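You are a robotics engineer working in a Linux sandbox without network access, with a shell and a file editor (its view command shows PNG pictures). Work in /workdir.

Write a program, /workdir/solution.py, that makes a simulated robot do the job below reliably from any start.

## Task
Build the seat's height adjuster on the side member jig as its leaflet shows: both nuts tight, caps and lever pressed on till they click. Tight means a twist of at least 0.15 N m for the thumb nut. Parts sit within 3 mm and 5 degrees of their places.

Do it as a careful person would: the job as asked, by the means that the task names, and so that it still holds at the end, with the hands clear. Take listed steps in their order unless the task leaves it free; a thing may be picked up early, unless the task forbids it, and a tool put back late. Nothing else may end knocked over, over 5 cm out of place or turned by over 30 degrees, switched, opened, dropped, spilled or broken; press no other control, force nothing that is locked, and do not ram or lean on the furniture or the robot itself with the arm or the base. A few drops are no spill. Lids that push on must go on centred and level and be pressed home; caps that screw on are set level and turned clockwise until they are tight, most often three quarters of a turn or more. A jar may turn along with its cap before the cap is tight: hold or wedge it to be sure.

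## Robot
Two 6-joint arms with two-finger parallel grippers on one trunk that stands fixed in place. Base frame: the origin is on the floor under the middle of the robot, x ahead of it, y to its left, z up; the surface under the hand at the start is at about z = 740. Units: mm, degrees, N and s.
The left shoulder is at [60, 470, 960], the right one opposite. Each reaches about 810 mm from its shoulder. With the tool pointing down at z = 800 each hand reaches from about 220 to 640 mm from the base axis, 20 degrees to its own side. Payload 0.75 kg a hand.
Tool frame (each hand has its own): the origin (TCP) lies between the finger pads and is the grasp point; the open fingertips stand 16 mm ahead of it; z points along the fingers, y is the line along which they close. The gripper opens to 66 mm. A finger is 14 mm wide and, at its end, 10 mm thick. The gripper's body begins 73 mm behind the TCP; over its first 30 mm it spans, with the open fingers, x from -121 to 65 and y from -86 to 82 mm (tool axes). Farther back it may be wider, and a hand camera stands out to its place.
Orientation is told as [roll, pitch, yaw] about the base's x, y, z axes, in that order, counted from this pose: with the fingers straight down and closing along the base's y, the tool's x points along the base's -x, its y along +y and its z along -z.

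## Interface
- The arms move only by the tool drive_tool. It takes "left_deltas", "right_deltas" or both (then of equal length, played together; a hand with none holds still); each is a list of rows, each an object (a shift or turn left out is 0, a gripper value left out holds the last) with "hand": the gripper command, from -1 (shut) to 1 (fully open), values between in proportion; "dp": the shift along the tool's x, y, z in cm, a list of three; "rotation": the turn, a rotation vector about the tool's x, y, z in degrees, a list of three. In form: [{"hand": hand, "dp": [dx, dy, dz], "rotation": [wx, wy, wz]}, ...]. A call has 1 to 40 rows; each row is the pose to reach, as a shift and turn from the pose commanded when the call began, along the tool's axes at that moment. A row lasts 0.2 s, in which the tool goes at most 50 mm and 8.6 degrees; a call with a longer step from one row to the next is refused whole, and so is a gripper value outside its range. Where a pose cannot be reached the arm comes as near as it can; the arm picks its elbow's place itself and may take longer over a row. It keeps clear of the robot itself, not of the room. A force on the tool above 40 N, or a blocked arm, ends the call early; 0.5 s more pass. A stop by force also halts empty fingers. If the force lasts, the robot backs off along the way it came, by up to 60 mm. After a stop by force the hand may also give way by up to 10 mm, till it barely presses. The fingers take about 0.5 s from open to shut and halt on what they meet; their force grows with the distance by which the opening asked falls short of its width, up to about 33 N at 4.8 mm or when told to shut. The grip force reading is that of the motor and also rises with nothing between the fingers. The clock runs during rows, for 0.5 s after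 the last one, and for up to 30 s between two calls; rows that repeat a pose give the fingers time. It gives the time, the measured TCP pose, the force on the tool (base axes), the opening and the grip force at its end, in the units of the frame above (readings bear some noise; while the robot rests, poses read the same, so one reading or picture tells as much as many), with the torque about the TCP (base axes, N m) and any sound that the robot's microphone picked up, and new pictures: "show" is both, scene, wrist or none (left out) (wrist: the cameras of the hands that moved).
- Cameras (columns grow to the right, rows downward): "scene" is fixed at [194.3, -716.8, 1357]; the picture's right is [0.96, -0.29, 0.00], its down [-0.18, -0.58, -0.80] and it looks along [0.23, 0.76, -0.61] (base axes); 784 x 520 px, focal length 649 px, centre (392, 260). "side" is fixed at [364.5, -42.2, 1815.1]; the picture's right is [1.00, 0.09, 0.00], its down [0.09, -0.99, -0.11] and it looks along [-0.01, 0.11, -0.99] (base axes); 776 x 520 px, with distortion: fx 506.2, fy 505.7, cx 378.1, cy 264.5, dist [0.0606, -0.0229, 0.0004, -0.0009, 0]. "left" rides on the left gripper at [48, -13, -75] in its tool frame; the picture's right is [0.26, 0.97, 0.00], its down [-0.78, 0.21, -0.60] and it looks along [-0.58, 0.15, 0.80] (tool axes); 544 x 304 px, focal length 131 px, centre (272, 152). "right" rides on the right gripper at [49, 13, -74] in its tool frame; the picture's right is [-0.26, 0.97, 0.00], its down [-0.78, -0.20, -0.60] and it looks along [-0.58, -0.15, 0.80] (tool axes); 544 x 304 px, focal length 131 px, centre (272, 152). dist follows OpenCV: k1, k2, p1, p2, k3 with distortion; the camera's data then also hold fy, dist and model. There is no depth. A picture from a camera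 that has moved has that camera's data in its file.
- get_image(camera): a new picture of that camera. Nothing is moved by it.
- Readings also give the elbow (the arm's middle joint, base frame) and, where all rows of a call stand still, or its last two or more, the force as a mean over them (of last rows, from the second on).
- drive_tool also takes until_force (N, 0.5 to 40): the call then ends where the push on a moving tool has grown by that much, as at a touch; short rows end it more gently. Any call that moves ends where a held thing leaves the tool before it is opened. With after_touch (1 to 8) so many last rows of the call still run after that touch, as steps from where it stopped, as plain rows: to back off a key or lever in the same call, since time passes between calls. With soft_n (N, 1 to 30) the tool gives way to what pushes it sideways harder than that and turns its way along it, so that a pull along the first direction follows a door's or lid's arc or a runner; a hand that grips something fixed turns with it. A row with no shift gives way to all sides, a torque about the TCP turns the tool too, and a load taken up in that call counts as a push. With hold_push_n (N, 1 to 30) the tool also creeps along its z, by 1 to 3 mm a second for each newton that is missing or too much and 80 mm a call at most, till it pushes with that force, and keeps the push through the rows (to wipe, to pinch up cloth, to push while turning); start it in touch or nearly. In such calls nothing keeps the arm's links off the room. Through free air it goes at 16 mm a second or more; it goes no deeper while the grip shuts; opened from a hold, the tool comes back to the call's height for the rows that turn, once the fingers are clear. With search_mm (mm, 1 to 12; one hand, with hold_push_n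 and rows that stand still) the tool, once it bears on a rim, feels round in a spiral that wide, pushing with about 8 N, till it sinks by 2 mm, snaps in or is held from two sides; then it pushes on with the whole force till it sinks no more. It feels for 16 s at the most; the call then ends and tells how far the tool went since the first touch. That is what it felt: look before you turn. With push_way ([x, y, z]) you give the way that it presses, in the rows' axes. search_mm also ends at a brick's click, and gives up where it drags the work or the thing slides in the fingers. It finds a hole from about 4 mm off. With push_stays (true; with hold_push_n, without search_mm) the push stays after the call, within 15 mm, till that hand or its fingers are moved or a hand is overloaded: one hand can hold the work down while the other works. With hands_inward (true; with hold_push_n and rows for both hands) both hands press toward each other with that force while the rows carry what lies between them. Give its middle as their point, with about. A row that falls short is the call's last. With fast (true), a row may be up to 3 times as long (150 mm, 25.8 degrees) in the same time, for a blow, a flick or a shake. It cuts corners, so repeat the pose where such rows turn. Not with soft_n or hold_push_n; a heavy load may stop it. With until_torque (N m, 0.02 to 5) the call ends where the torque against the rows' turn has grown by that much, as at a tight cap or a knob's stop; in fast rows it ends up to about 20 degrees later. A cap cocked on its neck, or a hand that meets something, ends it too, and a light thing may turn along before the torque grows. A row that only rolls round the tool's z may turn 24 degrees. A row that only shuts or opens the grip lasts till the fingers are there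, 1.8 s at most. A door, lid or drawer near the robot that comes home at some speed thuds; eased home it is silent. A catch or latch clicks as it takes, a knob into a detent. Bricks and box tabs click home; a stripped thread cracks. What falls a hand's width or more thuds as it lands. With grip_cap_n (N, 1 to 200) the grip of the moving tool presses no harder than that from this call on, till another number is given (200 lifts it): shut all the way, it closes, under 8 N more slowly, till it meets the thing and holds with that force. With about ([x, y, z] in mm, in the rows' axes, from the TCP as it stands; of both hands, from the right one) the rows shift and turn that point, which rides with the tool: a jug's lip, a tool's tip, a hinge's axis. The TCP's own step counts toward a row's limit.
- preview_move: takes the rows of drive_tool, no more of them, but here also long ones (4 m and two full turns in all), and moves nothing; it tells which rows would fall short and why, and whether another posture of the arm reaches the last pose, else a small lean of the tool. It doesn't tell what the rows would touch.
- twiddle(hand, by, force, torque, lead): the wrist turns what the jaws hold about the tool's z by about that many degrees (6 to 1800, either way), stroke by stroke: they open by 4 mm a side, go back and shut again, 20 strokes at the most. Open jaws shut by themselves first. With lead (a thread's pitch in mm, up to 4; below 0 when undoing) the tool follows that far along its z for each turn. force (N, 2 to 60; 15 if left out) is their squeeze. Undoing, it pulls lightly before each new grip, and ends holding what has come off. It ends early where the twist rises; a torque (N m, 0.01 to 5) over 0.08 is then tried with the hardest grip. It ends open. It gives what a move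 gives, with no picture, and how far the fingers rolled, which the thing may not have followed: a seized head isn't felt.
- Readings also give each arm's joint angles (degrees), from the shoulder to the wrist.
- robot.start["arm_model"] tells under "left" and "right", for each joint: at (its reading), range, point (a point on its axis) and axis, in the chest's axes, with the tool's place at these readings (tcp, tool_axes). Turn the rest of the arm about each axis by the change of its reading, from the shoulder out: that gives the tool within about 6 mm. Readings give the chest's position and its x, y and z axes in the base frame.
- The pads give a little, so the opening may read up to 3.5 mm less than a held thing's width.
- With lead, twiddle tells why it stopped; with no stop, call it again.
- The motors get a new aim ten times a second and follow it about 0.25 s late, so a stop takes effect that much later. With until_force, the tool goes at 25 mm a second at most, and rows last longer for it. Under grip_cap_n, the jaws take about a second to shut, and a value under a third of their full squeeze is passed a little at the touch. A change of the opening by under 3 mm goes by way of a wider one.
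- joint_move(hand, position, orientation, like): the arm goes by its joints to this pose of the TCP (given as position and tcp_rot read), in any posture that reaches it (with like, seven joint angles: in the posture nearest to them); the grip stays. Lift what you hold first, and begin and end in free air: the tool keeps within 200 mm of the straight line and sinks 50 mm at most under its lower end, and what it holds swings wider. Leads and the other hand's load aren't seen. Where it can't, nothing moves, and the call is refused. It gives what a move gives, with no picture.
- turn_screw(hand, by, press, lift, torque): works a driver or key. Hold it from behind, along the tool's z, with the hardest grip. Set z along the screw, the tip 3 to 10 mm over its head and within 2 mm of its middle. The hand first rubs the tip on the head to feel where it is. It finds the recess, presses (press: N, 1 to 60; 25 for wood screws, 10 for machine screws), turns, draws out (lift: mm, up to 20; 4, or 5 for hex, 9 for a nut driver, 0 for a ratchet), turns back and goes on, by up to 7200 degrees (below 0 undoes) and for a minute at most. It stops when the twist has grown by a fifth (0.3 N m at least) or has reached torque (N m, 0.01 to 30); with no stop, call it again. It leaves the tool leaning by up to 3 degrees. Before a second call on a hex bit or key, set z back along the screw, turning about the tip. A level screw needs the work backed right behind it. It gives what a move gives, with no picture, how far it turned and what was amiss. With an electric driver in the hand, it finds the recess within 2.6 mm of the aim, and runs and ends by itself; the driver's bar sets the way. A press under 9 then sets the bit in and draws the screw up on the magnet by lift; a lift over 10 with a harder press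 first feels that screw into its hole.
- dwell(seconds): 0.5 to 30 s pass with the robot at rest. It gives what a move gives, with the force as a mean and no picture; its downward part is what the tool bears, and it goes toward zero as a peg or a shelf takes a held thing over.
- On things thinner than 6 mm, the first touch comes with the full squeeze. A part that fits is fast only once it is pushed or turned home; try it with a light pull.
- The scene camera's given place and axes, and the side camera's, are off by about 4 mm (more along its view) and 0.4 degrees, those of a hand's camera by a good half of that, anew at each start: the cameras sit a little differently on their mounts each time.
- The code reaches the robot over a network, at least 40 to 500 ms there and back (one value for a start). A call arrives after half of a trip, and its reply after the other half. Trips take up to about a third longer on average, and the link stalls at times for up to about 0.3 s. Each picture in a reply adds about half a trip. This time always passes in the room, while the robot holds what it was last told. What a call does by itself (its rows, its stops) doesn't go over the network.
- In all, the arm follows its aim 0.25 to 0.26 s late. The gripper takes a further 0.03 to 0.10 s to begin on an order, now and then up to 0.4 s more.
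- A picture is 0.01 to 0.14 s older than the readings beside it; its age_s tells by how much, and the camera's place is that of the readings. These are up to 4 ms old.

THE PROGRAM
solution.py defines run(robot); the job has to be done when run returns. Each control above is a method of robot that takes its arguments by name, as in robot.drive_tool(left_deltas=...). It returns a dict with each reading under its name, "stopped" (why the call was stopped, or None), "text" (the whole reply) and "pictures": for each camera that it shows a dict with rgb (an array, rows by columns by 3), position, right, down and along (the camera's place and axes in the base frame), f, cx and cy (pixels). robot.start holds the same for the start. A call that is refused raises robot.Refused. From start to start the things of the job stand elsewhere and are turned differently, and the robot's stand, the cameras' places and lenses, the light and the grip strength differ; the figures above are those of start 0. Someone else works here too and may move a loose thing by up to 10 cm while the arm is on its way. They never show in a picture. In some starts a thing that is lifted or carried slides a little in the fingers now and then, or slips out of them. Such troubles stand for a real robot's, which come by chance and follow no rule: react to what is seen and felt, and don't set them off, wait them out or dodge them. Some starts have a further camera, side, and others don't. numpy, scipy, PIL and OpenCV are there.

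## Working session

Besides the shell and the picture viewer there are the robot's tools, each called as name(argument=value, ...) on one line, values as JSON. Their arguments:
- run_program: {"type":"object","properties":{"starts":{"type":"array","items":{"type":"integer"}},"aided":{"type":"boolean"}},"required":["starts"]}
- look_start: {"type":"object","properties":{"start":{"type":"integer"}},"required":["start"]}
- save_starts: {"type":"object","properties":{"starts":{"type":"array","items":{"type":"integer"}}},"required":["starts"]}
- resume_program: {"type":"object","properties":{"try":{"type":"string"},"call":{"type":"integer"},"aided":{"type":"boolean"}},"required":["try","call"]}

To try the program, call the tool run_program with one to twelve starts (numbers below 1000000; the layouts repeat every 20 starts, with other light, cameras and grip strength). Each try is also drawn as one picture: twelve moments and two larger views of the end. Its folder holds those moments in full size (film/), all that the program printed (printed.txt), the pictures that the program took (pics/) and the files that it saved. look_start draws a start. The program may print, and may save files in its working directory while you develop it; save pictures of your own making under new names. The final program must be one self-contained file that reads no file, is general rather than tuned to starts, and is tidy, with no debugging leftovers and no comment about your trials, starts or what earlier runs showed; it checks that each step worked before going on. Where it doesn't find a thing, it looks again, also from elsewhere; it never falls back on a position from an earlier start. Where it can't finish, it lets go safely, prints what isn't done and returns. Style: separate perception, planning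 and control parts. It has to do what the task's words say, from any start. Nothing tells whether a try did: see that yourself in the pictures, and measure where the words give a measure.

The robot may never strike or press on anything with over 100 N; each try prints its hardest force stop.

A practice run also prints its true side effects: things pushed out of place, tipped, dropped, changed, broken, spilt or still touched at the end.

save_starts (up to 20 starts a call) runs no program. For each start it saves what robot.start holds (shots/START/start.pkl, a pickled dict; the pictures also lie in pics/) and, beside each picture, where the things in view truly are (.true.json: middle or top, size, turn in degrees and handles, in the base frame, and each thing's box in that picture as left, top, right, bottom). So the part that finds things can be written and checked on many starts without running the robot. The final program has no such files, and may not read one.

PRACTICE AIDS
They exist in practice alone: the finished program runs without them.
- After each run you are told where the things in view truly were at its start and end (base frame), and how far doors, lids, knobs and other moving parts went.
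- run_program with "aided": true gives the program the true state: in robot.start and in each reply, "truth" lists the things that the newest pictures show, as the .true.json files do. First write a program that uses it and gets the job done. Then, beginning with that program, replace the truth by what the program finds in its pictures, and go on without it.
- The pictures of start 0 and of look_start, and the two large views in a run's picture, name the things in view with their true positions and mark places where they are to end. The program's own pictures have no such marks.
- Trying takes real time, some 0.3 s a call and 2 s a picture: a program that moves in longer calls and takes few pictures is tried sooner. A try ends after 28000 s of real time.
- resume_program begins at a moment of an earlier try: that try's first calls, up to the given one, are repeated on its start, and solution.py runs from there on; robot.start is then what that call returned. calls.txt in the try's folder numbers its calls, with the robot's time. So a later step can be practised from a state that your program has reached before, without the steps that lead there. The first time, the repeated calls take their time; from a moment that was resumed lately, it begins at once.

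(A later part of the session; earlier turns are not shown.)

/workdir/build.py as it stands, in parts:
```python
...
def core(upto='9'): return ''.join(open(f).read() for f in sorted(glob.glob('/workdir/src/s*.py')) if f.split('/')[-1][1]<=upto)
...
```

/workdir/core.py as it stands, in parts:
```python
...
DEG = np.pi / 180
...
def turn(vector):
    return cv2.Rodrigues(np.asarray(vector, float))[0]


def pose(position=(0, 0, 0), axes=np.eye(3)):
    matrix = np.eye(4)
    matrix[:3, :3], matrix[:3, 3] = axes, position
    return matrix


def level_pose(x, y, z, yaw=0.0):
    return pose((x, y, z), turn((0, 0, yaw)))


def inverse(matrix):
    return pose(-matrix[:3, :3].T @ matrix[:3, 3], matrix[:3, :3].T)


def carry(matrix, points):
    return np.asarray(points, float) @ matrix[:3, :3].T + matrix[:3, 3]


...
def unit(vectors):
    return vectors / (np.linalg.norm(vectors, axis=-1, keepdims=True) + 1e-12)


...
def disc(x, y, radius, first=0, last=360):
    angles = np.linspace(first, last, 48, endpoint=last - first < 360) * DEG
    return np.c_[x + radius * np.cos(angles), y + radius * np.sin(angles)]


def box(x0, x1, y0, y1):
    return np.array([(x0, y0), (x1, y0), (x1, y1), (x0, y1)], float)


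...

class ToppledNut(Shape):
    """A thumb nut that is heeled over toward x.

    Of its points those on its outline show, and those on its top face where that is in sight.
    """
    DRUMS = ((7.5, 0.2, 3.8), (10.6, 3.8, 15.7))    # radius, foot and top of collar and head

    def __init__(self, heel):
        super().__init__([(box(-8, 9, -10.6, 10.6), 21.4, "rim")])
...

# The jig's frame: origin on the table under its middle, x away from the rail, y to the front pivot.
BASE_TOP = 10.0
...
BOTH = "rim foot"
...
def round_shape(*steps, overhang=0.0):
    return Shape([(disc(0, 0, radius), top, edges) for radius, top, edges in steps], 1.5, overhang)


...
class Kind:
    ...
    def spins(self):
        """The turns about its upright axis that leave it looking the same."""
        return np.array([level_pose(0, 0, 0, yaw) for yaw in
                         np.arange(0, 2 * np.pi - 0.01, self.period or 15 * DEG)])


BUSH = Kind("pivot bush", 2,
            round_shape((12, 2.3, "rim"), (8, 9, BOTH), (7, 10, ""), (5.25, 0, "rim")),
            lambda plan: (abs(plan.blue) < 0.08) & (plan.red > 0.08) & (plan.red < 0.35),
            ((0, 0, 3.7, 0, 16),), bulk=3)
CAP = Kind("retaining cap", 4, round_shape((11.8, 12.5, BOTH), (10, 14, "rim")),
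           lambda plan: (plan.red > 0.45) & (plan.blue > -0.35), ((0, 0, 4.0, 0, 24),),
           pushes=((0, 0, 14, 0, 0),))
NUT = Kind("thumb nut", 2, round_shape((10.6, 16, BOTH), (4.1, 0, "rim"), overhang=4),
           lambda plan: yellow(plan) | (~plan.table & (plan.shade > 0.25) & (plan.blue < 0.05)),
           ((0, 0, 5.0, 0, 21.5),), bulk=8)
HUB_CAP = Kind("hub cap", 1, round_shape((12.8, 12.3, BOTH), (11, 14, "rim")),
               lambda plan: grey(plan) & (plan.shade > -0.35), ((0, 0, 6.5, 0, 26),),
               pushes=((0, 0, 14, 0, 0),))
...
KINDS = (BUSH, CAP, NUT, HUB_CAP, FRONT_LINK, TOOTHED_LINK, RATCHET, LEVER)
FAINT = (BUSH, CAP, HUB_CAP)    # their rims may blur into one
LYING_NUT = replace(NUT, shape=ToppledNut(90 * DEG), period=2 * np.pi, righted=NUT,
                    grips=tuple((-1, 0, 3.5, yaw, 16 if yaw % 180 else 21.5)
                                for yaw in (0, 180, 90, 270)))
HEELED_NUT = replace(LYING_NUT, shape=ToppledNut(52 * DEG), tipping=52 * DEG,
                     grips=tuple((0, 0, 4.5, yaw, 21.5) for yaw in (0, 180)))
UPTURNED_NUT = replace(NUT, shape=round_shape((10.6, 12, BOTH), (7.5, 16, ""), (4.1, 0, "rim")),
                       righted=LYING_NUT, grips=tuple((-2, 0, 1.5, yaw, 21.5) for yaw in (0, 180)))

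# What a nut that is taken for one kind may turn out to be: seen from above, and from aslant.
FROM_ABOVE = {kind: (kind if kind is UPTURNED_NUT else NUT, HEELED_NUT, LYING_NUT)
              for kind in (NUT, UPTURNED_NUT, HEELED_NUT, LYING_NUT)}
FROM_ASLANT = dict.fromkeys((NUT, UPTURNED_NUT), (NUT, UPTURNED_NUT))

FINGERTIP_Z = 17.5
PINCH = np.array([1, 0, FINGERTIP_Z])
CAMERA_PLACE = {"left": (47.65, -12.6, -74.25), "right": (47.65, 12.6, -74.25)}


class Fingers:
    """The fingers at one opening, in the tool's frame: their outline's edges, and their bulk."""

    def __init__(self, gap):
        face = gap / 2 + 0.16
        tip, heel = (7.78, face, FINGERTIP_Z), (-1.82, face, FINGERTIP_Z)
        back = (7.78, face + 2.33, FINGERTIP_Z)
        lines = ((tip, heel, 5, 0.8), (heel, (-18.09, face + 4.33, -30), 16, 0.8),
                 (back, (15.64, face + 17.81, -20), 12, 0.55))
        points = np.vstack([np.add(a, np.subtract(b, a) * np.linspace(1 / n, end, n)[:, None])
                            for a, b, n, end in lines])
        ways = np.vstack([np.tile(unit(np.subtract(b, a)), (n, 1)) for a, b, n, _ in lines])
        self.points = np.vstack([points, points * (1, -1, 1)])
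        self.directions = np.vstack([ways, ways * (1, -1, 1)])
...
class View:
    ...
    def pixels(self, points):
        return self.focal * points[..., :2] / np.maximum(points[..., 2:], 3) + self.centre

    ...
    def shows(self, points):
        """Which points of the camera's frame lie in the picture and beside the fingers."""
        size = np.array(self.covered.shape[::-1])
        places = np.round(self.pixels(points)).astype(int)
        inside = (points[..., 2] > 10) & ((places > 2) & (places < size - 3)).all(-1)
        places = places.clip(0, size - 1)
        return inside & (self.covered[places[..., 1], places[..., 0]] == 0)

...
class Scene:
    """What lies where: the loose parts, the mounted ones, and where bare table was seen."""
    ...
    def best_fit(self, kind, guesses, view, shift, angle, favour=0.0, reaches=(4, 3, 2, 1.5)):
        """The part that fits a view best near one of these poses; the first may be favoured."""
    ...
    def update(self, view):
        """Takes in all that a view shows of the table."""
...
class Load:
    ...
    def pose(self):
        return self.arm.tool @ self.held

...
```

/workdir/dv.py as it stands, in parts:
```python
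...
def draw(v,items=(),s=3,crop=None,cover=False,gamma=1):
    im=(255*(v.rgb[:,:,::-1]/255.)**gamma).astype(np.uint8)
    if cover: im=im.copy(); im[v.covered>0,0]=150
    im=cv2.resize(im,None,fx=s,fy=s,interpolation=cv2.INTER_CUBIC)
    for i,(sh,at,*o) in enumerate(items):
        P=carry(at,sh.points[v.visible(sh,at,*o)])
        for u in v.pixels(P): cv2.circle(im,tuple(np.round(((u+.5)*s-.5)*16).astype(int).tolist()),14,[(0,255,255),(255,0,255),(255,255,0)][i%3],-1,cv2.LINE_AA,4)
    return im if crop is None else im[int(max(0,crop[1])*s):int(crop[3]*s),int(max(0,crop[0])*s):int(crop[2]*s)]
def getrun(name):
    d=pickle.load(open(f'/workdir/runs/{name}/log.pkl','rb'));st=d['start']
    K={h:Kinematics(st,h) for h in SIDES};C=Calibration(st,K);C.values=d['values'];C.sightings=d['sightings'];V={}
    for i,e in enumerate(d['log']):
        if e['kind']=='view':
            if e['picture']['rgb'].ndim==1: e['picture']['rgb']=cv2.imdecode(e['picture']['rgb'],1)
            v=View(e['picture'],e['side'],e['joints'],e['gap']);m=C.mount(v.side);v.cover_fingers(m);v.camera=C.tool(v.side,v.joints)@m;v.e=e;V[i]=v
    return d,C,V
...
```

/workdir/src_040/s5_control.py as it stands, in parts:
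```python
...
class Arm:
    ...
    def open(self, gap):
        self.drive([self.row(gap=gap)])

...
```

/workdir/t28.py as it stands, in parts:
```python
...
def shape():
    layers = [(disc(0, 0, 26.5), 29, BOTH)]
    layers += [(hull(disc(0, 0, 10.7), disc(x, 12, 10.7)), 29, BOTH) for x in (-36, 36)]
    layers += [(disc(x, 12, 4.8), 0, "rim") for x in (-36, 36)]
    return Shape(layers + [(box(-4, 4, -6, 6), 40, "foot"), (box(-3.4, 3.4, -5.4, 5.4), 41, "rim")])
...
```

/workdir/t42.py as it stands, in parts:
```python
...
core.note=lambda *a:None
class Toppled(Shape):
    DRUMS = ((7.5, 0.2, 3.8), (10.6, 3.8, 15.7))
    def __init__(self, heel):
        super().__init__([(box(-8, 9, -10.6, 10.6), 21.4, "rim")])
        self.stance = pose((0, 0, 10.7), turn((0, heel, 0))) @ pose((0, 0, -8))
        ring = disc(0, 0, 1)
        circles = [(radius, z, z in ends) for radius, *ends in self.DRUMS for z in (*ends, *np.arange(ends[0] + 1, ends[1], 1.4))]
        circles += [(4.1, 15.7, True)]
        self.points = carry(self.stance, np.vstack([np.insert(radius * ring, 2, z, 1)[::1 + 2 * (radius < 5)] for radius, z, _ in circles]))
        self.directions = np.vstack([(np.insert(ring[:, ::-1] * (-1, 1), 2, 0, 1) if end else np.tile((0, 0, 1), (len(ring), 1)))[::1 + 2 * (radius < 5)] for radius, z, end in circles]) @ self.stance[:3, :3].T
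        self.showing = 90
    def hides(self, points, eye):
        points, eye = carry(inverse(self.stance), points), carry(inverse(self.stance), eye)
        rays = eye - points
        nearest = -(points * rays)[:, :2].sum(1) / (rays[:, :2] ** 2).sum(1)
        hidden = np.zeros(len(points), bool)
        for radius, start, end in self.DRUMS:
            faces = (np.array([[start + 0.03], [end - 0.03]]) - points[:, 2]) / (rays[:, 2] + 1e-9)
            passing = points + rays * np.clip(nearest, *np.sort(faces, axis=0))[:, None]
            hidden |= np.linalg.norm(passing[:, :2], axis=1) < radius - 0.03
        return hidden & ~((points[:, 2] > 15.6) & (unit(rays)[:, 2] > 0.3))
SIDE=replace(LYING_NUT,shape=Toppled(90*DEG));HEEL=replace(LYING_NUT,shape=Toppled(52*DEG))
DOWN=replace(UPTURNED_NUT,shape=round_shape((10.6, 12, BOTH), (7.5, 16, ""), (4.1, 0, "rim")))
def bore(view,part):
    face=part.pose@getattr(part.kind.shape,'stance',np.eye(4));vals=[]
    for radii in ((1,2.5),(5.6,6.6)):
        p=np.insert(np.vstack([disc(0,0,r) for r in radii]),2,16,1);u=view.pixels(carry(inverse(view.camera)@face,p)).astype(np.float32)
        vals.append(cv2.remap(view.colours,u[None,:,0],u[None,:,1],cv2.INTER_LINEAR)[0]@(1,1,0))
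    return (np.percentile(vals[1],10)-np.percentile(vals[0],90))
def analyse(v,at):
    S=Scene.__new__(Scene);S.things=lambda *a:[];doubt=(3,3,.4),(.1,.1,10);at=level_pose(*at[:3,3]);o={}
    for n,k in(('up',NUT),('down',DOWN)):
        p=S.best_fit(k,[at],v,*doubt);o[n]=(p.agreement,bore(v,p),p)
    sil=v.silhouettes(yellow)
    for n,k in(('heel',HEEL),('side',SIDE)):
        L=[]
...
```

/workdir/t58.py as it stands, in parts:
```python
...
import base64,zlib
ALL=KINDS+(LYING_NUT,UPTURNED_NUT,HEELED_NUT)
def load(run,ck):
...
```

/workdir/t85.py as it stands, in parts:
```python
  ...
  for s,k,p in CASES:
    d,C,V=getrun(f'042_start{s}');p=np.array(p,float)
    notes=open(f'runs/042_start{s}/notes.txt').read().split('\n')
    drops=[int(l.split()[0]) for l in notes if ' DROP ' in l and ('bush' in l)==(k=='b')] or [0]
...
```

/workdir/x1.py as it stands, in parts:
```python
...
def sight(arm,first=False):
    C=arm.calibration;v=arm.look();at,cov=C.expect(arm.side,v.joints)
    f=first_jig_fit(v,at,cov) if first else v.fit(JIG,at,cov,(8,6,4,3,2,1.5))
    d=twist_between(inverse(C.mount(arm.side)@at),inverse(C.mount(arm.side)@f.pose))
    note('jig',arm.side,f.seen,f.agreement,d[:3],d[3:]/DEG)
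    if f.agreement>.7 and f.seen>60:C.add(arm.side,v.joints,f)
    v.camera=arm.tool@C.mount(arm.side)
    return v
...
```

```bash
sleep 120; cat /tmp/bash_jobs.1000/6a6e95e1e0ae/stdout; cat /tmp/bash_jobs.1000/6a6e95e1e0ae/stderr
```

```text
== 500 b [363. 200. 755.] [ -2.35 138.86  15.  ] 29 views 1 mounted
    TRUE 87 750.0 agr 0.66 score 0.89 col 1.00 [ -7.28 142.96  10.11]
    TRUE 85 750.0 agr 0.63 score 0.73 col 1.00 [ -3.68 146.02  10.01]
    TRUE 153 750.0 agr 0.61 score 0.98 col 1.00 [ -3.76 144.31  10.12]
    TRUE 81 750.0 agr 0.59 score 0.98 col 1.00 [ -1.89 142.6   10.1 ]
    TRUE 169 750.0 agr 0.59 score 0.97 col 1.00 [ -3.89 144.44  10.1 ]
    far  169 774.3 agr 0.97 score 0.52 col 0.77 [ 25.18 -79.86  34.28]
    far  81 740.0 agr 0.97 score 0.98 col 1.00 [-63.16 228.53   0.04]
    far  87 740.0 agr 0.96 score 0.83 col 0.97 [-64.07 228.7    0.02]
    far  161 774.3 agr 0.93 score 0.53 col 0.78 [ 25.06 -79.8   34.29]
    far  119 740.0 agr 0.92 score 0.66 col 0.76 [-64.11 227.5   -0.02]
== 503 b [460. -68. 771.] [ 43.19 -28.83  30.99] 13 views 1 mounted
    TRUE 97 766.0 agr 0.98 score 0.82 col 0.97 [ 39.84 -28.19  26.02]
    TRUE 99 766.0 agr 0.96 score 0.73 col 0.93 [ 40.   -28.33  25.98]
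    TRUE 95 766.0 agr 0.96 score 0.80 col 0.95 [ 39.82 -28.51  25.97]
    TRUE 120 766.0 agr 0.95 score 0.91 col 1.00 [ 41.53 -28.38  26.08]
    TRUE 143 766.0 agr 0.93 score 0.75 col 0.96 [ 40.64 -27.73  25.96]
    far  111 740.0 agr 0.92 score 0.73 col 0.92 [120.38 345.11  -0.09]
    far  141 774.3 agr 0.80 score 0.54 col 0.73 [ 31.78 -83.22  34.14]
== 509 b [407.   5. 771.] [ 36.15 143.02  31.05] 20 views 1 mounted
    TRUE 105 766.0 agr 0.98 score 0.77 col 0.78 [ 36.25 143.87  26.07]
    TRUE 115 766.0 agr 0.94 score 0.83 col 0.86 [ 36.78 145.01  26.08]
    TRUE 111 766.0 agr 0.92 score 0.49 col 0.85 [ 36.61 145.1   26.08]
    TRUE 117 766.0 agr 0.92 score 0.85 col 0.95 [ 36.09 144.78  26.1 ]
    TRUE 143 766.0 agr 0.87 score 0.98 col 1.00 [ 37.43 144.15  26.15]
    far  115 740.0 agr 0.75 score 0.81 col 0.80 [ 46.36 157.81   0.06]
    far  143 740.0 agr 0.74 score 0.92 col 1.00 [ 48.95 153.12   0.05]
    far  125 740.0 agr 0.70 score 0.88 col 0.96 [ 47.65 155.81   0.06]
    far  107 774.3 agr 0.65 score 0.75 col 0.75 [ 23.1  -78.34  34.36]
== 515 b [346. 197. 745.] [-75.85 187.25   4.98] 13 views 1 mounted
    TRUE 132 740.0 agr 0.46 score 0.61 col 0.53 [-73.94 185.08   0.06]
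    TRUE 136 740.0 agr 0.45 score 0.65 col 1.00 [-76.11 189.79   0.03]
    TRUE 130 740.0 agr 0.44 score 0.91 col 0.92 [-71.35 189.98   0.03]
    far  134 774.3 agr 0.93 score 0.86 col 0.85 [ 24.86 -80.95  34.2 ]
    far  164 774.3 agr 0.62 score 0.78 col 0.84 [ 25.48 -82.22  34.29]
== 519 b [476. -26. 745.] [106.02  11.21   4.97] 12 views 1 mounted
    far  73 740.0 agr 0.94 score 0.56 col 0.95 [ 58.78 173.11   0.01]
    far  75 740.0 agr 0.91 score 0.55 col 0.92 [ 59.17 173.16  -0.03]
    far  91 740.0 agr 0.76 score 0.61 col 0.79 [ 57.3  172.12  -0.06]
    far  136 740.0 agr 0.68 score 0.47 col 0.95 [281.62  45.52   0.  ]
    far  85 740.0 agr 0.68 score 0.57 col 0.91 [ 57.43 172.17   0.01]
== 500 c [334.  77. 762.] [-32.04  16.03  22.  ] 31 views 3 mounted
    TRUE 313 750.0 agr 0.58 score 0.98 col 0.97 [-33.94  17.84   9.99]
    TRUE 311 750.0 agr 0.48 score 0.92 col 0.99 [-31.55  13.39  10.02]
    TRUE 305 750.0 agr 0.43 score 0.95 col 0.97 [-32.58  17.87   9.94]
    TRUE 355 750.0 agr 0.39 score 0.80 col 0.87 [-36.02  15.66   9.99]
    TRUE 317 750.0 agr 0.38 score 0.55 col 0.76 [-36.85  18.09   9.98]
== 501 c [385. 233. 757.] [-32.29 118.35  16.9 ] 31 views 3 mounted
    TRUE 209 750.0 agr 0.68 score 0.86 col 1.00 [-34.43 120.85   9.91]
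    TRUE 203 750.0 agr 0.62 score 0.98 col 1.00 [-34.84 122.36   9.97]
    TRUE 207 750.0 agr 0.56 score 1.00 col 1.00 [-34.07 123.27   9.93]
    TRUE 211 750.0 agr 0.53 score 0.73 col 1.00 [-34.42 124.4    9.92]
    far  207 740.0 agr 0.76 score 0.97 col 1.00 [-91.04 254.06  -0.18]
== 504 c [ 420. -161.  773.] [ 0.98 31.44 33.  ] 31 views 2 mounted
    TRUE 182 766.0 agr 0.79 score 0.97 col 1.00 [ 0.3  29.18 25.94]
    TRUE 190 766.0 agr 0.77 score 0.92 col 0.99 [ 0.02 28.99 25.93]
    TRUE 186 766.0 agr 0.71 score 0.99 col 1.00 [-0.3  28.87 25.96]
== 510 c [383. -50. 773.] [ 11.86 -10.06  32.84] 31 views 2 mounted
    TRUE 177 766.0 agr 0.80 score 0.86 col 0.83 [ 14.15 -11.87  25.81]
    TRUE 175 766.0 agr 0.75 score 0.87 col 0.84 [ 14.09 -11.71  25.8 ]
    TRUE 236 766.0 agr 0.74 score 0.94 col 0.93 [ 13.77 -11.15  25.81]
    TRUE 182 766.0 agr 0.72 score 0.96 col 0.95 [ 13.56 -10.86  25.8 ]
    TRUE 227 766.0 agr 0.70 score 0.99 col 1.00 [ 12.94 -11.2   25.82]
== 515 c [594.  60. 757.] [173.1   51.99  16.98] 31 views 1 mounted
    far  248 740.0 agr 0.72 score 0.91 col 1.00 [ 50.58 179.54  -0.06]
== 517 c [ 451. -119.  773.] [80.38 24.64 32.91] 0 views 4 mounted
== 518 c [281.  32. 751.] [-135.16   23.27   10.94] 20 views 3 mounted
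    TRUE 370 740.0 agr 0.55 score 0.79 col 0.97 [-134.05   25.57   -0.05]
    TRUE 375 740.0 agr 0.51 score 0.73 col 0.80 [-134.99   22.59   -0.08]
    TRUE 361 740.0 agr 0.46 score 0.75 col 0.83 [-134.87   20.36   -0.02]
    TRUE 368 740.0 agr 0.44 score 0.67 col 0.96 [-132.99   16.16   -0.05]
    TRUE 390 740.0 agr 0.40 score 0.76 col 0.84 [-140.7    21.67   -0.02]
    far  352 766.0 agr 0.76 score 0.54 col 1.00 [ 20.43 139.8   25.93]
    far  354 740.0 agr 0.75 score 0.74 col 1.00 [ 35.05 155.15  -0.04]
    far  350 766.0 agr 0.75 score 0.79 col 1.00 [ 21.34 141.39  25.91]
    far  330 740.0 agr 0.74 score 0.89 col 0.99 [  7.89 188.26  -0.12]
    far  326 740.0 agr 0.70 score 0.70 col 1.00 [  8.29 188.64  -0.12]
== 518 c [441. 153. 773.] [ 23.53 145.98  32.94] 20 views 3 mounted
    TRUE 352 766.0 agr 0.76 score 0.54 col 1.00 [ 20.43 139.8   25.93]
    TRUE 350 766.0 agr 0.75 score 0.79 col 1.00 [ 21.34 141.39  25.91]
    TRUE 354 766.0 agr 0.70 score 0.81 col 1.00 [ 20.89 142.33  25.92]
    TRUE 330 766.0 agr 0.70 score 1.00 col 1.00 [ 20.2  141.9   25.87]
    TRUE 326 766.0 agr 0.69 score 0.95 col 1.00 [ 20.39 142.12  25.88]
    far  354 740.0 agr 0.75 score 0.74 col 1.00 [ 35.05 155.15  -0.04]
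    far  330 740.0 agr 0.74 score 0.89 col 0.99 [  7.89 188.26  -0.12]
    far  326 740.0 agr 0.70 score 0.70 col 1.00 [  8.29 188.64  -0.12]
    far  324 740.0 agr 0.64 score 0.93 col 1.00 [  7.98 188.2   -0.15]
    far  328 740.0 agr 0.64 score 0.82 col 1.00 [  9.01 189.54  -0.1 ]
== 519 c [393. 102. 773.] [ 23.35 139.43  32.97] 20 views 4 mounted
    TRUE 359 766.0 agr 0.75 score 0.74 col 1.00 [ 22.83 140.82  25.96]
    TRUE 380 766.0 agr 0.74 score 0.74 col 1.00 [ 22.5  140.79  25.96]
    TRUE 361 766.0 agr 0.73 score 0.86 col 1.00 [ 22.5  140.97  25.85]
    TRUE 367 766.0 agr 0.72 score 0.63 col 1.00 [ 22.11 140.67  25.94]
    TRUE 378 766.0 agr 0.71 score 0.62 col 1.00 [ 22.15 140.31  25.95]
    far  326 740.0 agr 0.81 score 0.52 col 1.00 [148.67 310.77   0.  ]
    far  369 740.0 agr 0.76 score 0.67 col 1.00 [ 32.43 156.53   0.  ]
    far  316 740.0 agr 0.72 score 0.85 col 1.00 [149.38 310.38  -0.25]
    far  380 740.0 agr 0.71 score 0.68 col 1.00 [ 31.91 156.7    0.  ]
    far  351 740.0 agr 0.70 score 0.63 col 1.00 [ -42.63 -172.06   -0.21]
```

```bash
cd /workdir && cat > t87.py <<'E'
from t86 import *
import pickle
sel=[(500,'b',(363,200,755)),(515,'b',(346,197,745)),(501,'c',(385,233,757)),(500,'c',(334,77,762)),(518,'c',(281,32,751)),(519,'b',(476,-26,745))]
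rows=[]
for s,k,p in sel:
    d,C,V=getrun(f'042_start{s}');p=np.array(p,float)
    notes=open(f'runs/042_start{s}/notes.txt').read().split('\n')
    end=[int(l.split()[0]) for l in notes if 'GAVE UP' in l and (('bush' in l)==(k=='b'))][0]
    drop=max(int(l.split()[0]) for l in notes if ' DROP ' in l and int(l.split()[0])<end)
    vs=[(np.linalg.norm(v.camera[:3,3]-p),i) for i,v in V.items() if i>drop and v.shows(carry(inverse(v.camera),p[None]))[0]]
    ims=[]
    for dist,i in sorted(vs)[:7]:
        v=V[i];u=v.pixels(carry(inverse(v.camera),p[None]))[0];r=131*28/carry(inverse(v.camera),p)[2]
        im=cv2.resize(cv2.getRectSubPix(draw(v,[],1,gamma=.8),(int(2*r),int(2*r)),tuple(u)),(190,190),interpolation=cv2.INTER_CUBIC);cv2.putText(im,f'{s}:{i} {dist:.0f}',(2,12),0,.45,(0,255,0),1);ims.append(im)
    rows.append(np.hstack(ims+[np.zeros((190,190,3),np.uint8)]*(7-len(ims))))
cv2.imwrite('v/a.png',np.vstack(rows))
E
python3 t87.py; cat src/s5_control.py
```

```text
# ======================================================================================
# Control
# ======================================================================================

class Rig:
    """The robot, its latest readings and what is known of its errors."""

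    def __init__(self, robot):
        self.robot, self.reply, self.clicked = robot, robot.start, False
        kinematics = {side: Kinematics(robot.start, side) for side in SIDES}
        self.calibration = Calibration(robot.start, kinematics)
        self.arms = {side: Arm(self, side, kinematics[side]) for side in SIDES}
        self.active = self.arms[SIDES[0]]

    def call(self, control, **arguments):
        try:
            self.reply = getattr(self.robot, control)(**arguments)
        except self.robot.Refused as refusal:
            raise Trouble(f"{control} was refused: {refusal}") from refusal
        self.listen(self.reply)
        return self.reply

    def picture(self, side):
        reply = self.robot.get_image(camera=side)
        self.listen(reply)
        return reply["pictures"][side]

    def listen(self, reply):
        sounds = str(reply.get("heard", ""))
        self.clicked = "snap" in sounds or "click" in sounds or self.clicked and "pop" not in sounds

    def use(self, side):
        """Gives one arm the room over the table."""
        for arm in self.arms.values():
            if arm.side != side and not arm.parked:
                arm.park()
        self.active = self.arms[side]
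        self.active.parked = False
        return self.active


class Arm:
    """Moves one soft arm.

    Friction lets a joint rest anywhere in a band round its aim, so an aim lies ahead of its
    goal by half that band. `command` is the pose last commanded, or None where the robot has
    changed it.
    """
    ROW_SHIFT, ROW_TURN, ROW_ROLL, MOST_ROWS = 45.0, 8 * DEG, 22 * DEG, 40
    GENTLE, FIRM = 9, 200

    def __init__(self, rig, side, kinematics):
        self.rig, self.side, self.kinematics = rig, side, kinematics
        self.calibration = rig.calibration
        self.sign = 1 if side == "left" else -1
        self.command, self.opening, self.parked = None, 66, False
        self.lens = carry(inverse(read_pose(rig.reply, side)), rig.reply["pictures"][side]["position"])

    # ---- readings

    @property
    def joints(self):
        return self.kinematics.joints(read_pose(self.rig.reply, self.side))

    @property
    def tool(self):
        return self.calibration.tool(self.side, self.joints)

    @property
    def gap(self):
        return self.rig.reply[self.side + "_finger_gap"]

    @property
    def holding(self):
        return self.gap > 3 and self.opening == 0

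    @property
    def force(self):
        return np.array(self.rig.reply[self.side + "_wrist_force"])

    @property
    def twist(self):
        """The torque against a clockwise roll of the tool, in N m."""
        return -self.tool[:3, 2] @ self.rig.reply[self.side + "_ft_torque"]

    def look(self):
        """A view taken with the arm at rest."""
        for _ in range(4):
            picture = self.rig.picture(self.side)
            lens = carry(read_pose(self.rig.reply, self.side), self.lens)
            note('   drift', np.linalg.norm(picture["position"] - lens))
            if np.linalg.norm(picture["position"] - lens) < 1:
                break
            self.rig.call("dwell", seconds=0.6)
        view = View(picture, self.side, self.joints, self.gap)
        view.cover_fingers(self.calibration.mount(self.side))
        self.calibration.place_camera(view)
        return view

    # ---- friction

    def aim(self, joints, lean):
        """The aim under which the arm rests at these joints, leaning from -1 to 1 in each band."""
        load = self.kinematics.leverage(joints)[0]
        droop = np.array([0, 0.2 - 1.65 * load, -0.35, 0, 0, 0])
        band = np.array([0.16, 0.45 + 0.75 * load, 0.4, 0.12, 0.16, 0.19])
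        return joints + (droop + lean * band) * DEG

    @property
    def lean(self):
        if self.command is None:
            return np.zeros(6)
        middle = self.aim(self.joints, 0)
        return (self.kinematics.joints(self.command) - middle) / (self.aim(self.joints, 1) - middle)

    # ---- commands

    def row(self, twist=np.zeros(6), gap=None):
        row = {"dp": (twist[:3] / 10).tolist(), "rotation": (twist[3:] / DEG).tolist()}
        if gap is not None:
            row["hand"], self.opening = float(np.clip(gap / 33 - 1, -1, 1)), gap
        return row

    def drive(self, rows, **options):
        reply = self.rig.call("drive_tool", **{self.side + "_deltas": rows}, **options)
        if reply["stopped"] or "hold_push_n" in options or "out of reach" in reply["text"]:
            self.command = None
        return reply

    def send(self, aims, gap=None, **options):
        """Plays a list of joint aims; tells why it was stopped, if it was."""
        known = self.command is not None
        before = self.command if known else self.kinematics.tool(self.aim(self.joints, 0))
        poses, last = [], before
        for aim in aims:
            step = twist_between(last, self.kinematics.tool(aim))
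            count = int(1 + max(np.linalg.norm(step[:3]) / self.ROW_SHIFT,
                                np.linalg.norm(step[3:]) / self.ROW_TURN))
            poses += [twisted(last, step * (k + 1) / count) for k in range(count)]
            last = poses[-1]
        for first in range(0, len(poses), self.MOST_ROWS):
            batch = poses[first:first + self.MOST_ROWS]
            rows = [self.row(twist_between(before, at), gap) for at in batch]
            stopped = self.drive(rows, **options)["stopped"]
            if stopped:
                return stopped
            before = batch[-1]
        self.command = last if known and self.command is not None else None
        return None

    def only_let_go(self, stopped):
        """Whether a stop says no more than that open fingers have parted from a thing."""
        return bool(stopped) and self.opening > 0 and "left the tool" in stopped

    def check(self, stopped):
        if stopped:
            raise Trouble(f"the {self.side} arm was stopped: {stopped}")

    def set_command(self, aim):
        """Commands a near aim outright, which is more exact than rows and makes it known again."""
        tool = self.kinematics.tool(aim)
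        angles = Rotation.from_matrix(tool[:3, :3] @ TOOL_DOWN).as_euler("xyz", degrees=True)
        try:
            reply = self.rig.call("joint_move", hand=self.side, position=tool[:3, 3].tolist(),
                                  orientation=angles.tolist(),
                                  like=list(self.rig.reply[self.side + "_joint angles"]))
        except Trouble:
            return self.send([aim])
        self.command = None if reply["stopped"] else tool
        return reply["stopped"]

    def aims_along(self, path):
        aims, lean, last = [], self.lean.clip(-1, 1), self.joints
        for joints in path:
            lean = np.clip(lean + (joints - last) / (0.1 * DEG), -1, 1)
            aims.append(self.aim(joints, lean))
            last = joints
        return aims + aims[-1:]

    def posture(self, tool):
        """The readings for a true pose, or for one nearer by, so that the elbow stays bent."""
        joints = self.calibration.readings(self.side, within_reach(self.kinematics, tool, 605))
        return self.kinematics.joints(within_reach(self.kinematics, self.kinematics.tool(joints)))

    def move(self, *tools, gap=None, pace=36.0):
        """Goes through these true poses in free air, easing in and out of each."""
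        for _ in range(2):
            path = [self.joints]
            for tool in tools:
                path += sweep(self.kinematics, path[-1], self.posture(tool), pace)
            aims = self.aims_along(path[1:])
            stopped = self.send(aims, gap)
            if not self.only_let_go(stopped):
                break
        self.check(stopped)
        if self.command is None:
            self.set_command(aims[-1])

    def way_to(self, tool):
        """The true poses that a move to this one passes, close together."""
        path = [self.joints] + sweep(self.kinematics, self.joints, self.posture(tool), 10)
        return np.array([self.calibration.tool(self.side, joints) for joints in path])

    @staticmethod
    def aloft(tool):
        """The pose at the height at which an empty hand travels."""
        tips = carry(tool, (3, 0, FINGERTIP_Z))[2]
        return raised(tool, max(0, TRAVEL_Z - tips))

    def park(self):
        self.move(self.aloft(self.tool), hand_pose(350, 480 * self.sign, 950))
        self.parked = True

    def approach(self, tool, points, across, along, rise=7.0):
        """Comes down to a pose, again if need be, until these points of the tool are close enough."""
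        offset = np.zeros(3)
        for attempt in range(10):
            goal = pose(offset) @ tool
            for step in (raised(goal, rise), goal):
                self.check(self.set_command(self.aims_along([self.posture(step)])[0]))
            misses = carry(tool, points) - carry(self.tool, points)
            miss, slack = misses.mean(0), 1 + 0.02 * attempt * (attempt + 3)
            note('   approach', attempt, miss, np.linalg.norm(misses[:, :2], axis=1).max())
            if (np.linalg.norm(misses[:, :2], axis=1).max() < across * slack
                    and abs(miss[2]) < along * slack):
                return
            if miss[2] < -rise:
                break
            offset = np.clip(offset + miss / min(attempt + 2.5, 4), -6, 6)
        raise Trouble(f"the {self.side} hand did not get to its place")

    def lower(self, depth):
        """Goes on straight down; a joint that is under way keeps the lead of its aim."""
        start, lean = self.joints, self.lean
        step = self.calibration.readings(self.side, raised(self.tool, -depth)) - start
        way = np.sign(step) * (abs(step) > 0.1 * DEG)
        lean = np.where(way == 0, lean, way * np.clip(way * lean, 0.7, 1.5))
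        if depth < 12:
            self.set_command(self.aim(start + step, lean))
        else:
            shares = np.linspace(0, 1, 2 + int(depth / 4))[1:]
            self.send([self.aim(start + share * step, lean) for share in (*shares, 1)])

    def push(self, force, rows=3, **options):
        """Presses straight down for a while."""
        way = (self.tool[2, :3] * -1).tolist()
        return self.drive([self.row()] * rows, hold_push_n=force, push_way=way, **options)

    def open(self, gap):
        self.drive([self.row(gap=gap)])

    def grip(self, force=FIRM):
        self.drive([self.row(gap=0)], grip_cap_n=force)

    def hold(self, tool):
        """Aims at a near pose, whatever its roll, for the arm to creep to while its wrist rolls.

        Half the friction is gone then.
        """
        joints = self.joints
        goal = np.r_[self.calibration.readings(self.side, tool)[:5], joints[5]]
        aim = self.aim(goal, 0.5 * np.clip((goal - joints) / (0.15 * DEG), -1, 1))
        if self.command is None:
            self.set_command(aim)
        else:
            self.check(self.send([aim]))

    def roll_to(self, angle):
        """Turns the last joint alone."""
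        for _ in range(2):
            way = np.eye(6)[5] * (angle - self.joints[5])
            shares = np.linspace(0, 1, 2 + int(abs(way[5]) / self.ROW_ROLL))[1:]
            if self.command is not None:
                self.command = twisted(self.command, way)
            stopped = self.drive([self.row(way * share) for share in shares])["stopped"]
            if not self.only_let_go(stopped):
                break
        self.check(stopped)
```

View /workdir/v/a.png

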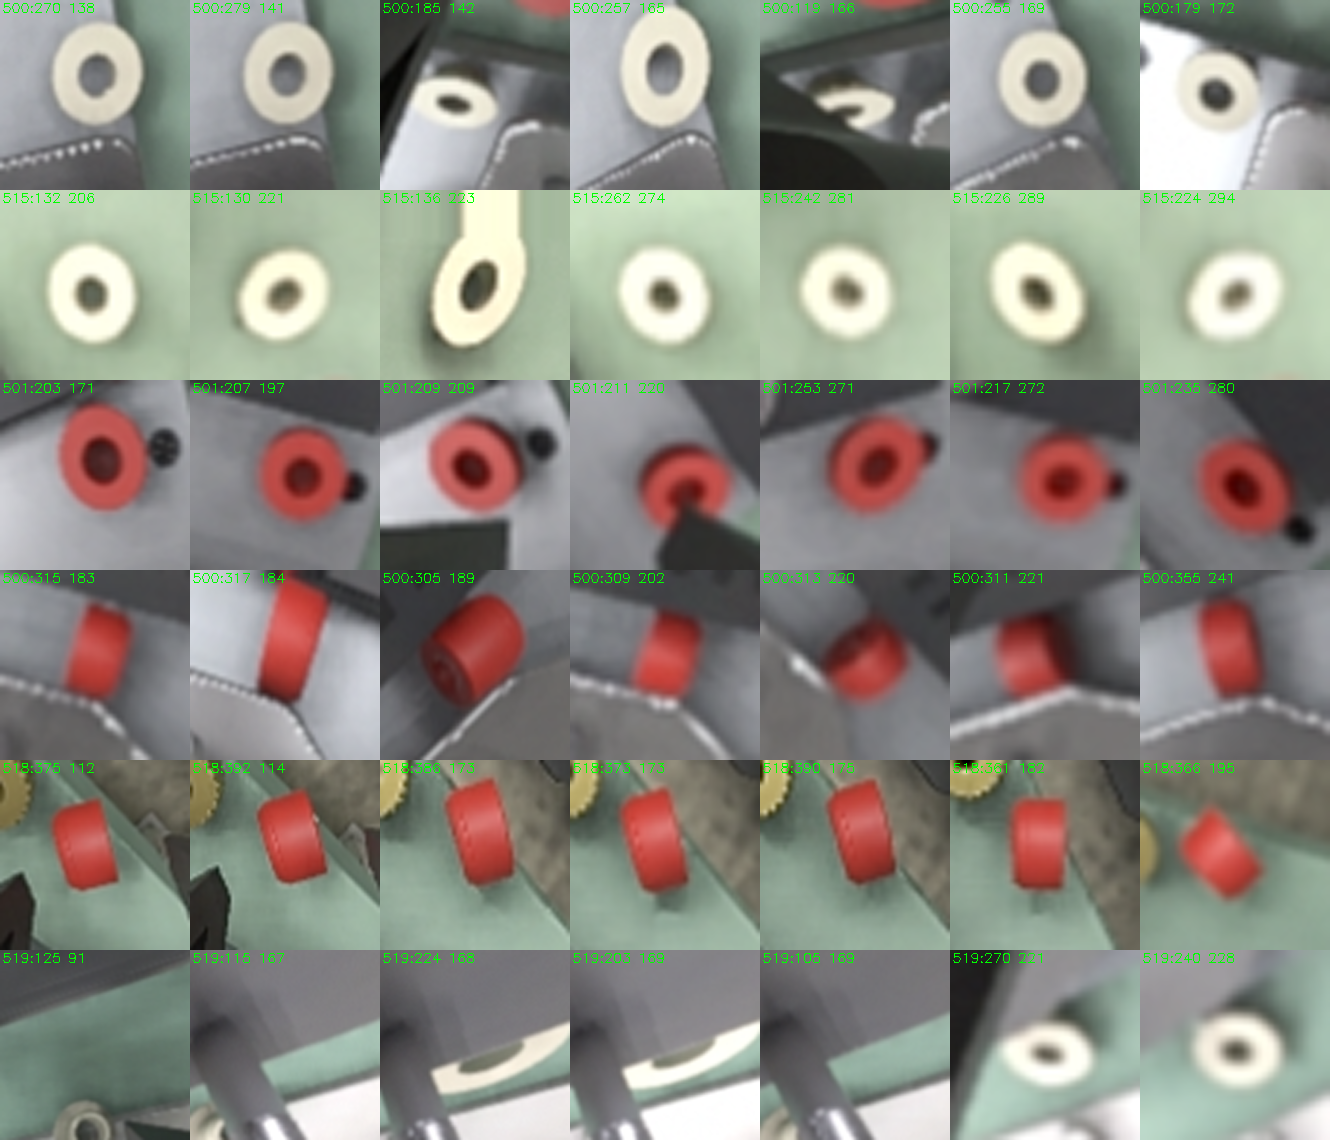

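```bash
cd /workdir && rm -rf src_042 && cp -r src src_042 && cat ed.py && cat > e26.py <<'E'
from ed import *
s=open('src/s1_shapes.py').read()
a=s.index('class ToppledNut');b=s.index("# The jig's frame")
s=s[:a]+'''class Toppled(Shape):
    """A round part that is heeled over toward x, made of drums (radius, foot, top) and a bore.

    Of its points those on its outline show, and those on its top face where that is in sight.
    """

    def __init__(self, drums, bore, heel):
        self.drums, (widest, _, self.length) = drums, drums[-1]
        half = self.length / 2 + 0.15
        super().__init__([(box(-half, half + 1, -widest, widest), 2 * widest + 0.2, "rim")])
        self.stance = pose((0, 0, widest + 0.1), turn((0, heel, 0))) @ pose((0, 0, -half))
        ring = np.insert(disc(0, 0, 1), 2, 0, axis=1)
        points = [bore * ring[::3] + (0, 0, self.length)]
        directions = [np.cross((0, 0, 1), ring[::3])]
        for radius, foot, top in drums:
            for z in (foot, *np.arange(foot + 1, top, 1.4), top):
                points.append(radius * ring + (0, 0, z))
                directions.append(np.cross((0, 0, 1), ring) if z in (foot, top)
                                  else 0 * ring + (0, 0, 1))
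        self.points, self.showing = carry(self.stance, np.vstack(points)), 90
        self.directions = np.vstack(directions) @ self.stance[:3, :3].T

    def hides(self, points, eye):
        points = carry(inverse(self.stance), points)
        rays = carry(inverse(self.stance), eye) - points
        nearest = -(points * rays)[:, :2].sum(1) / (rays[:, :2] ** 2).sum(1)
        inside = np.zeros(len(points), bool)
        for radius, foot, top in self.drums:
            ends = (np.array([[foot + 0.03], [top - 0.03]]) - points[:, 2]) / (rays[:, 2] + 1e-9)
            passing = points + rays * np.clip(nearest, *np.sort(ends, axis=0))[:, None]
            inside |= np.linalg.norm(passing[:, :2], axis=1) < radius - 0.03
        return inside & ~((points[:, 2] > self.length - 0.1) & (unit(rays)[:, 2] > 0.3))


'''+s[b:]
a=s.index('FAINT = ');b=s.index('FINGERTIP_Z = ')
s=s[:a]+'''FAINT = (BUSH, CAP, HUB_CAP)    # their rims may blur into one


def lying_grips(length, diameter):
    return tuple((-1, 0, 3.5, yaw, length if yaw % 180 else diameter) for yaw in (0, 180, 90, 270))


def upturned(kind, shape, height, width):
    return replace(kind, shape=shape, righted=kind, tipping=np.pi, bulk=shape.top - 2,
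                   grips=tuple((-1, 0, height, yaw, width) for yaw in (0, 180)))


NUT_DRUMS = ((7.5, 0.2, 3.8), (10.6, 3.8, 15.7))
LYING_NUT = replace(NUT, shape=Toppled(NUT_DRUMS, 4.1, 90 * DEG), period=2 * np.pi, righted=NUT,
                    grips=lying_grips(16, 21.5))
HEELED_NUT = replace(LYING_NUT, shape=Toppled(NUT_DRUMS, 4.1, 52 * DEG), tipping=52 * DEG,
                     grips=tuple((0, 0, 4.5, yaw, 21.5) for yaw in (0, 180)))
UPTURNED_NUT = replace(NUT, shape=round_shape((10.6, 12, BOTH), (7.5, 16, ""), (4.1, 0, "rim")),
                       righted=LYING_NUT, grips=tuple((-2, 0, 1.5, yaw, 21.5) for yaw in (0, 180)))
LYING_CAP = replace(CAP, shape=Toppled(((10.6, 0.2, 1.5), (11.8, 1.5, 13.8)), 5, -90 * DEG),
                    period=2 * np.pi, righted=CAP, grips=lying_grips(14, 24))
UPTURNED_CAP = upturned(CAP, round_shape((11.8, 14, BOTH), (5, 0, "rim"), overhang=1.5), 3, 24)
UPTURNED_BUSH = upturned(BUSH, round_shape((12, 10, "rim"), (5.25, 0, "rim"), overhang=7.7), 4, 24)

# What a part that is taken for one kind may turn out to be: seen from above, and from aslant.
FROM_ABOVE = {kind: (kind if kind is UPTURNED_NUT else NUT, HEELED_NUT, LYING_NUT)
              for kind in (NUT, UPTURNED_NUT, HEELED_NUT, LYING_NUT)}
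for alike in ((BUSH, UPTURNED_BUSH), (CAP, UPTURNED_CAP, LYING_CAP)):
    FROM_ABOVE.update(dict.fromkeys(alike, alike))
FROM_ASLANT = dict.fromkeys((NUT, UPTURNED_NUT), (NUT, UPTURNED_NUT))

'''+s[b:]
open('src/s1_shapes.py','w').write(s)
E
python3 e26.py && sed -i 's/ALL=KINDS+(LYING_NUT,UPTURNED_NUT,HEELED_NUT)/ALL=KINDS+(LYING_NUT,UPTURNED_NUT,HEELED_NUT,LYING_CAP,UPTURNED_CAP,UPTURNED_BUSH)/' dev.py t58.py t18.py && grep -n "ALL" t18.py | head -3; cat > t88.py <<'E'
# posture agreements on ordinary overhead views of upright parts, and on the toppled ones
from t58 import *
import core,glob
core.note=lambda *a:None
def scores(S,kind,at,view):
    return [max(S.best_fit(each,[at@spin],view,(3,3,.4),(.1,.1,10)).agreement for spin in NUT.spins[::2 if each.period else 24]) for each in FROM_ABOVE[kind]]
if __name__=='__main__':
  R={BUSH:[],CAP:[]}
  for run in sorted(glob.glob('runs/041*'))+sorted(glob.glob('runs/039*')):
    d,C,V=getrun(run[5:]);S=Scene(C)
    for i,v in V.items():
        for k,at in v.e.get('parts',[])[:1]:
            kind=ALL[k]
            if kind in R and v.gap>60:
                at=v.camera@at;at=level_pose(*at[:3,3])
                R[kind].append(scores(S,kind,at,v)+[int(run[-3:]),i])
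  for kind,r in R.items():
    r=np.array(r);print(kind.name,len(r),np.percentile(r[:,:-2],[0,5,50,95,100],axis=0));lead=r[:,1:-2].max(1)-r[:,0];print(r[np.argsort(-lead)[:8]])
E
timeout 550 python3 t88.py
```

```text
def sub(f,a,b,n=1):
    f='/workdir/src/'+f if f[0]=='s' and f[1].isdigit() else f
    s=open(f).read();assert s.count(a)>=1,(f,a);open(f,'w').write(s.replace(a,b) if n==0 else s.replace(a,b,n))
def cut(f,a,b,new):
    f='/workdir/src/'+f;s=open(f).read();i=s.index(a);j=s.index(b,i+1) if b else len(s);open(f,'w').write(s[:i]+new+s[j:])
pivot bush 55 [[0.45 0.56]
 [0.58 0.63]
 [0.83 0.89]
 [0.95 1.  ]
 [0.98 1.  ]]
[[  0.55   0.94 504.   142.  ]
 [  0.45   0.79 510.    61.  ]
 [  0.59   0.87 505.    42.  ]
 [  0.75   0.99 516.    84.  ]
 [  0.66   0.89 519.    62.  ]
 [  0.77   1.   514.    98.  ]
 [  0.72   0.94 524.    43.  ]
 [  0.58   0.79 518.    50.  ]]
retaining cap 101 [[0.55 0.47 0.38]
 [0.63 0.59 0.44]
 [0.81 0.73 0.51]
 [1.   0.78 0.61]
 [1.   0.78 0.68]]
[[  0.62   0.71   0.46 507.   212.  ]
 [  0.71   0.78   0.45 527.   243.  ]
 [  0.58   0.64   0.53 517.   161.  ]
 [  0.71   0.74   0.44 509.   225.  ]
 [  0.75   0.78   0.47 518.   252.  ]
 [  0.55   0.58   0.52 523.   233.  ]
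 [  0.77   0.78   0.41 527.   197.  ]
 [  0.77   0.78   0.54 515.   273.  ]]
```

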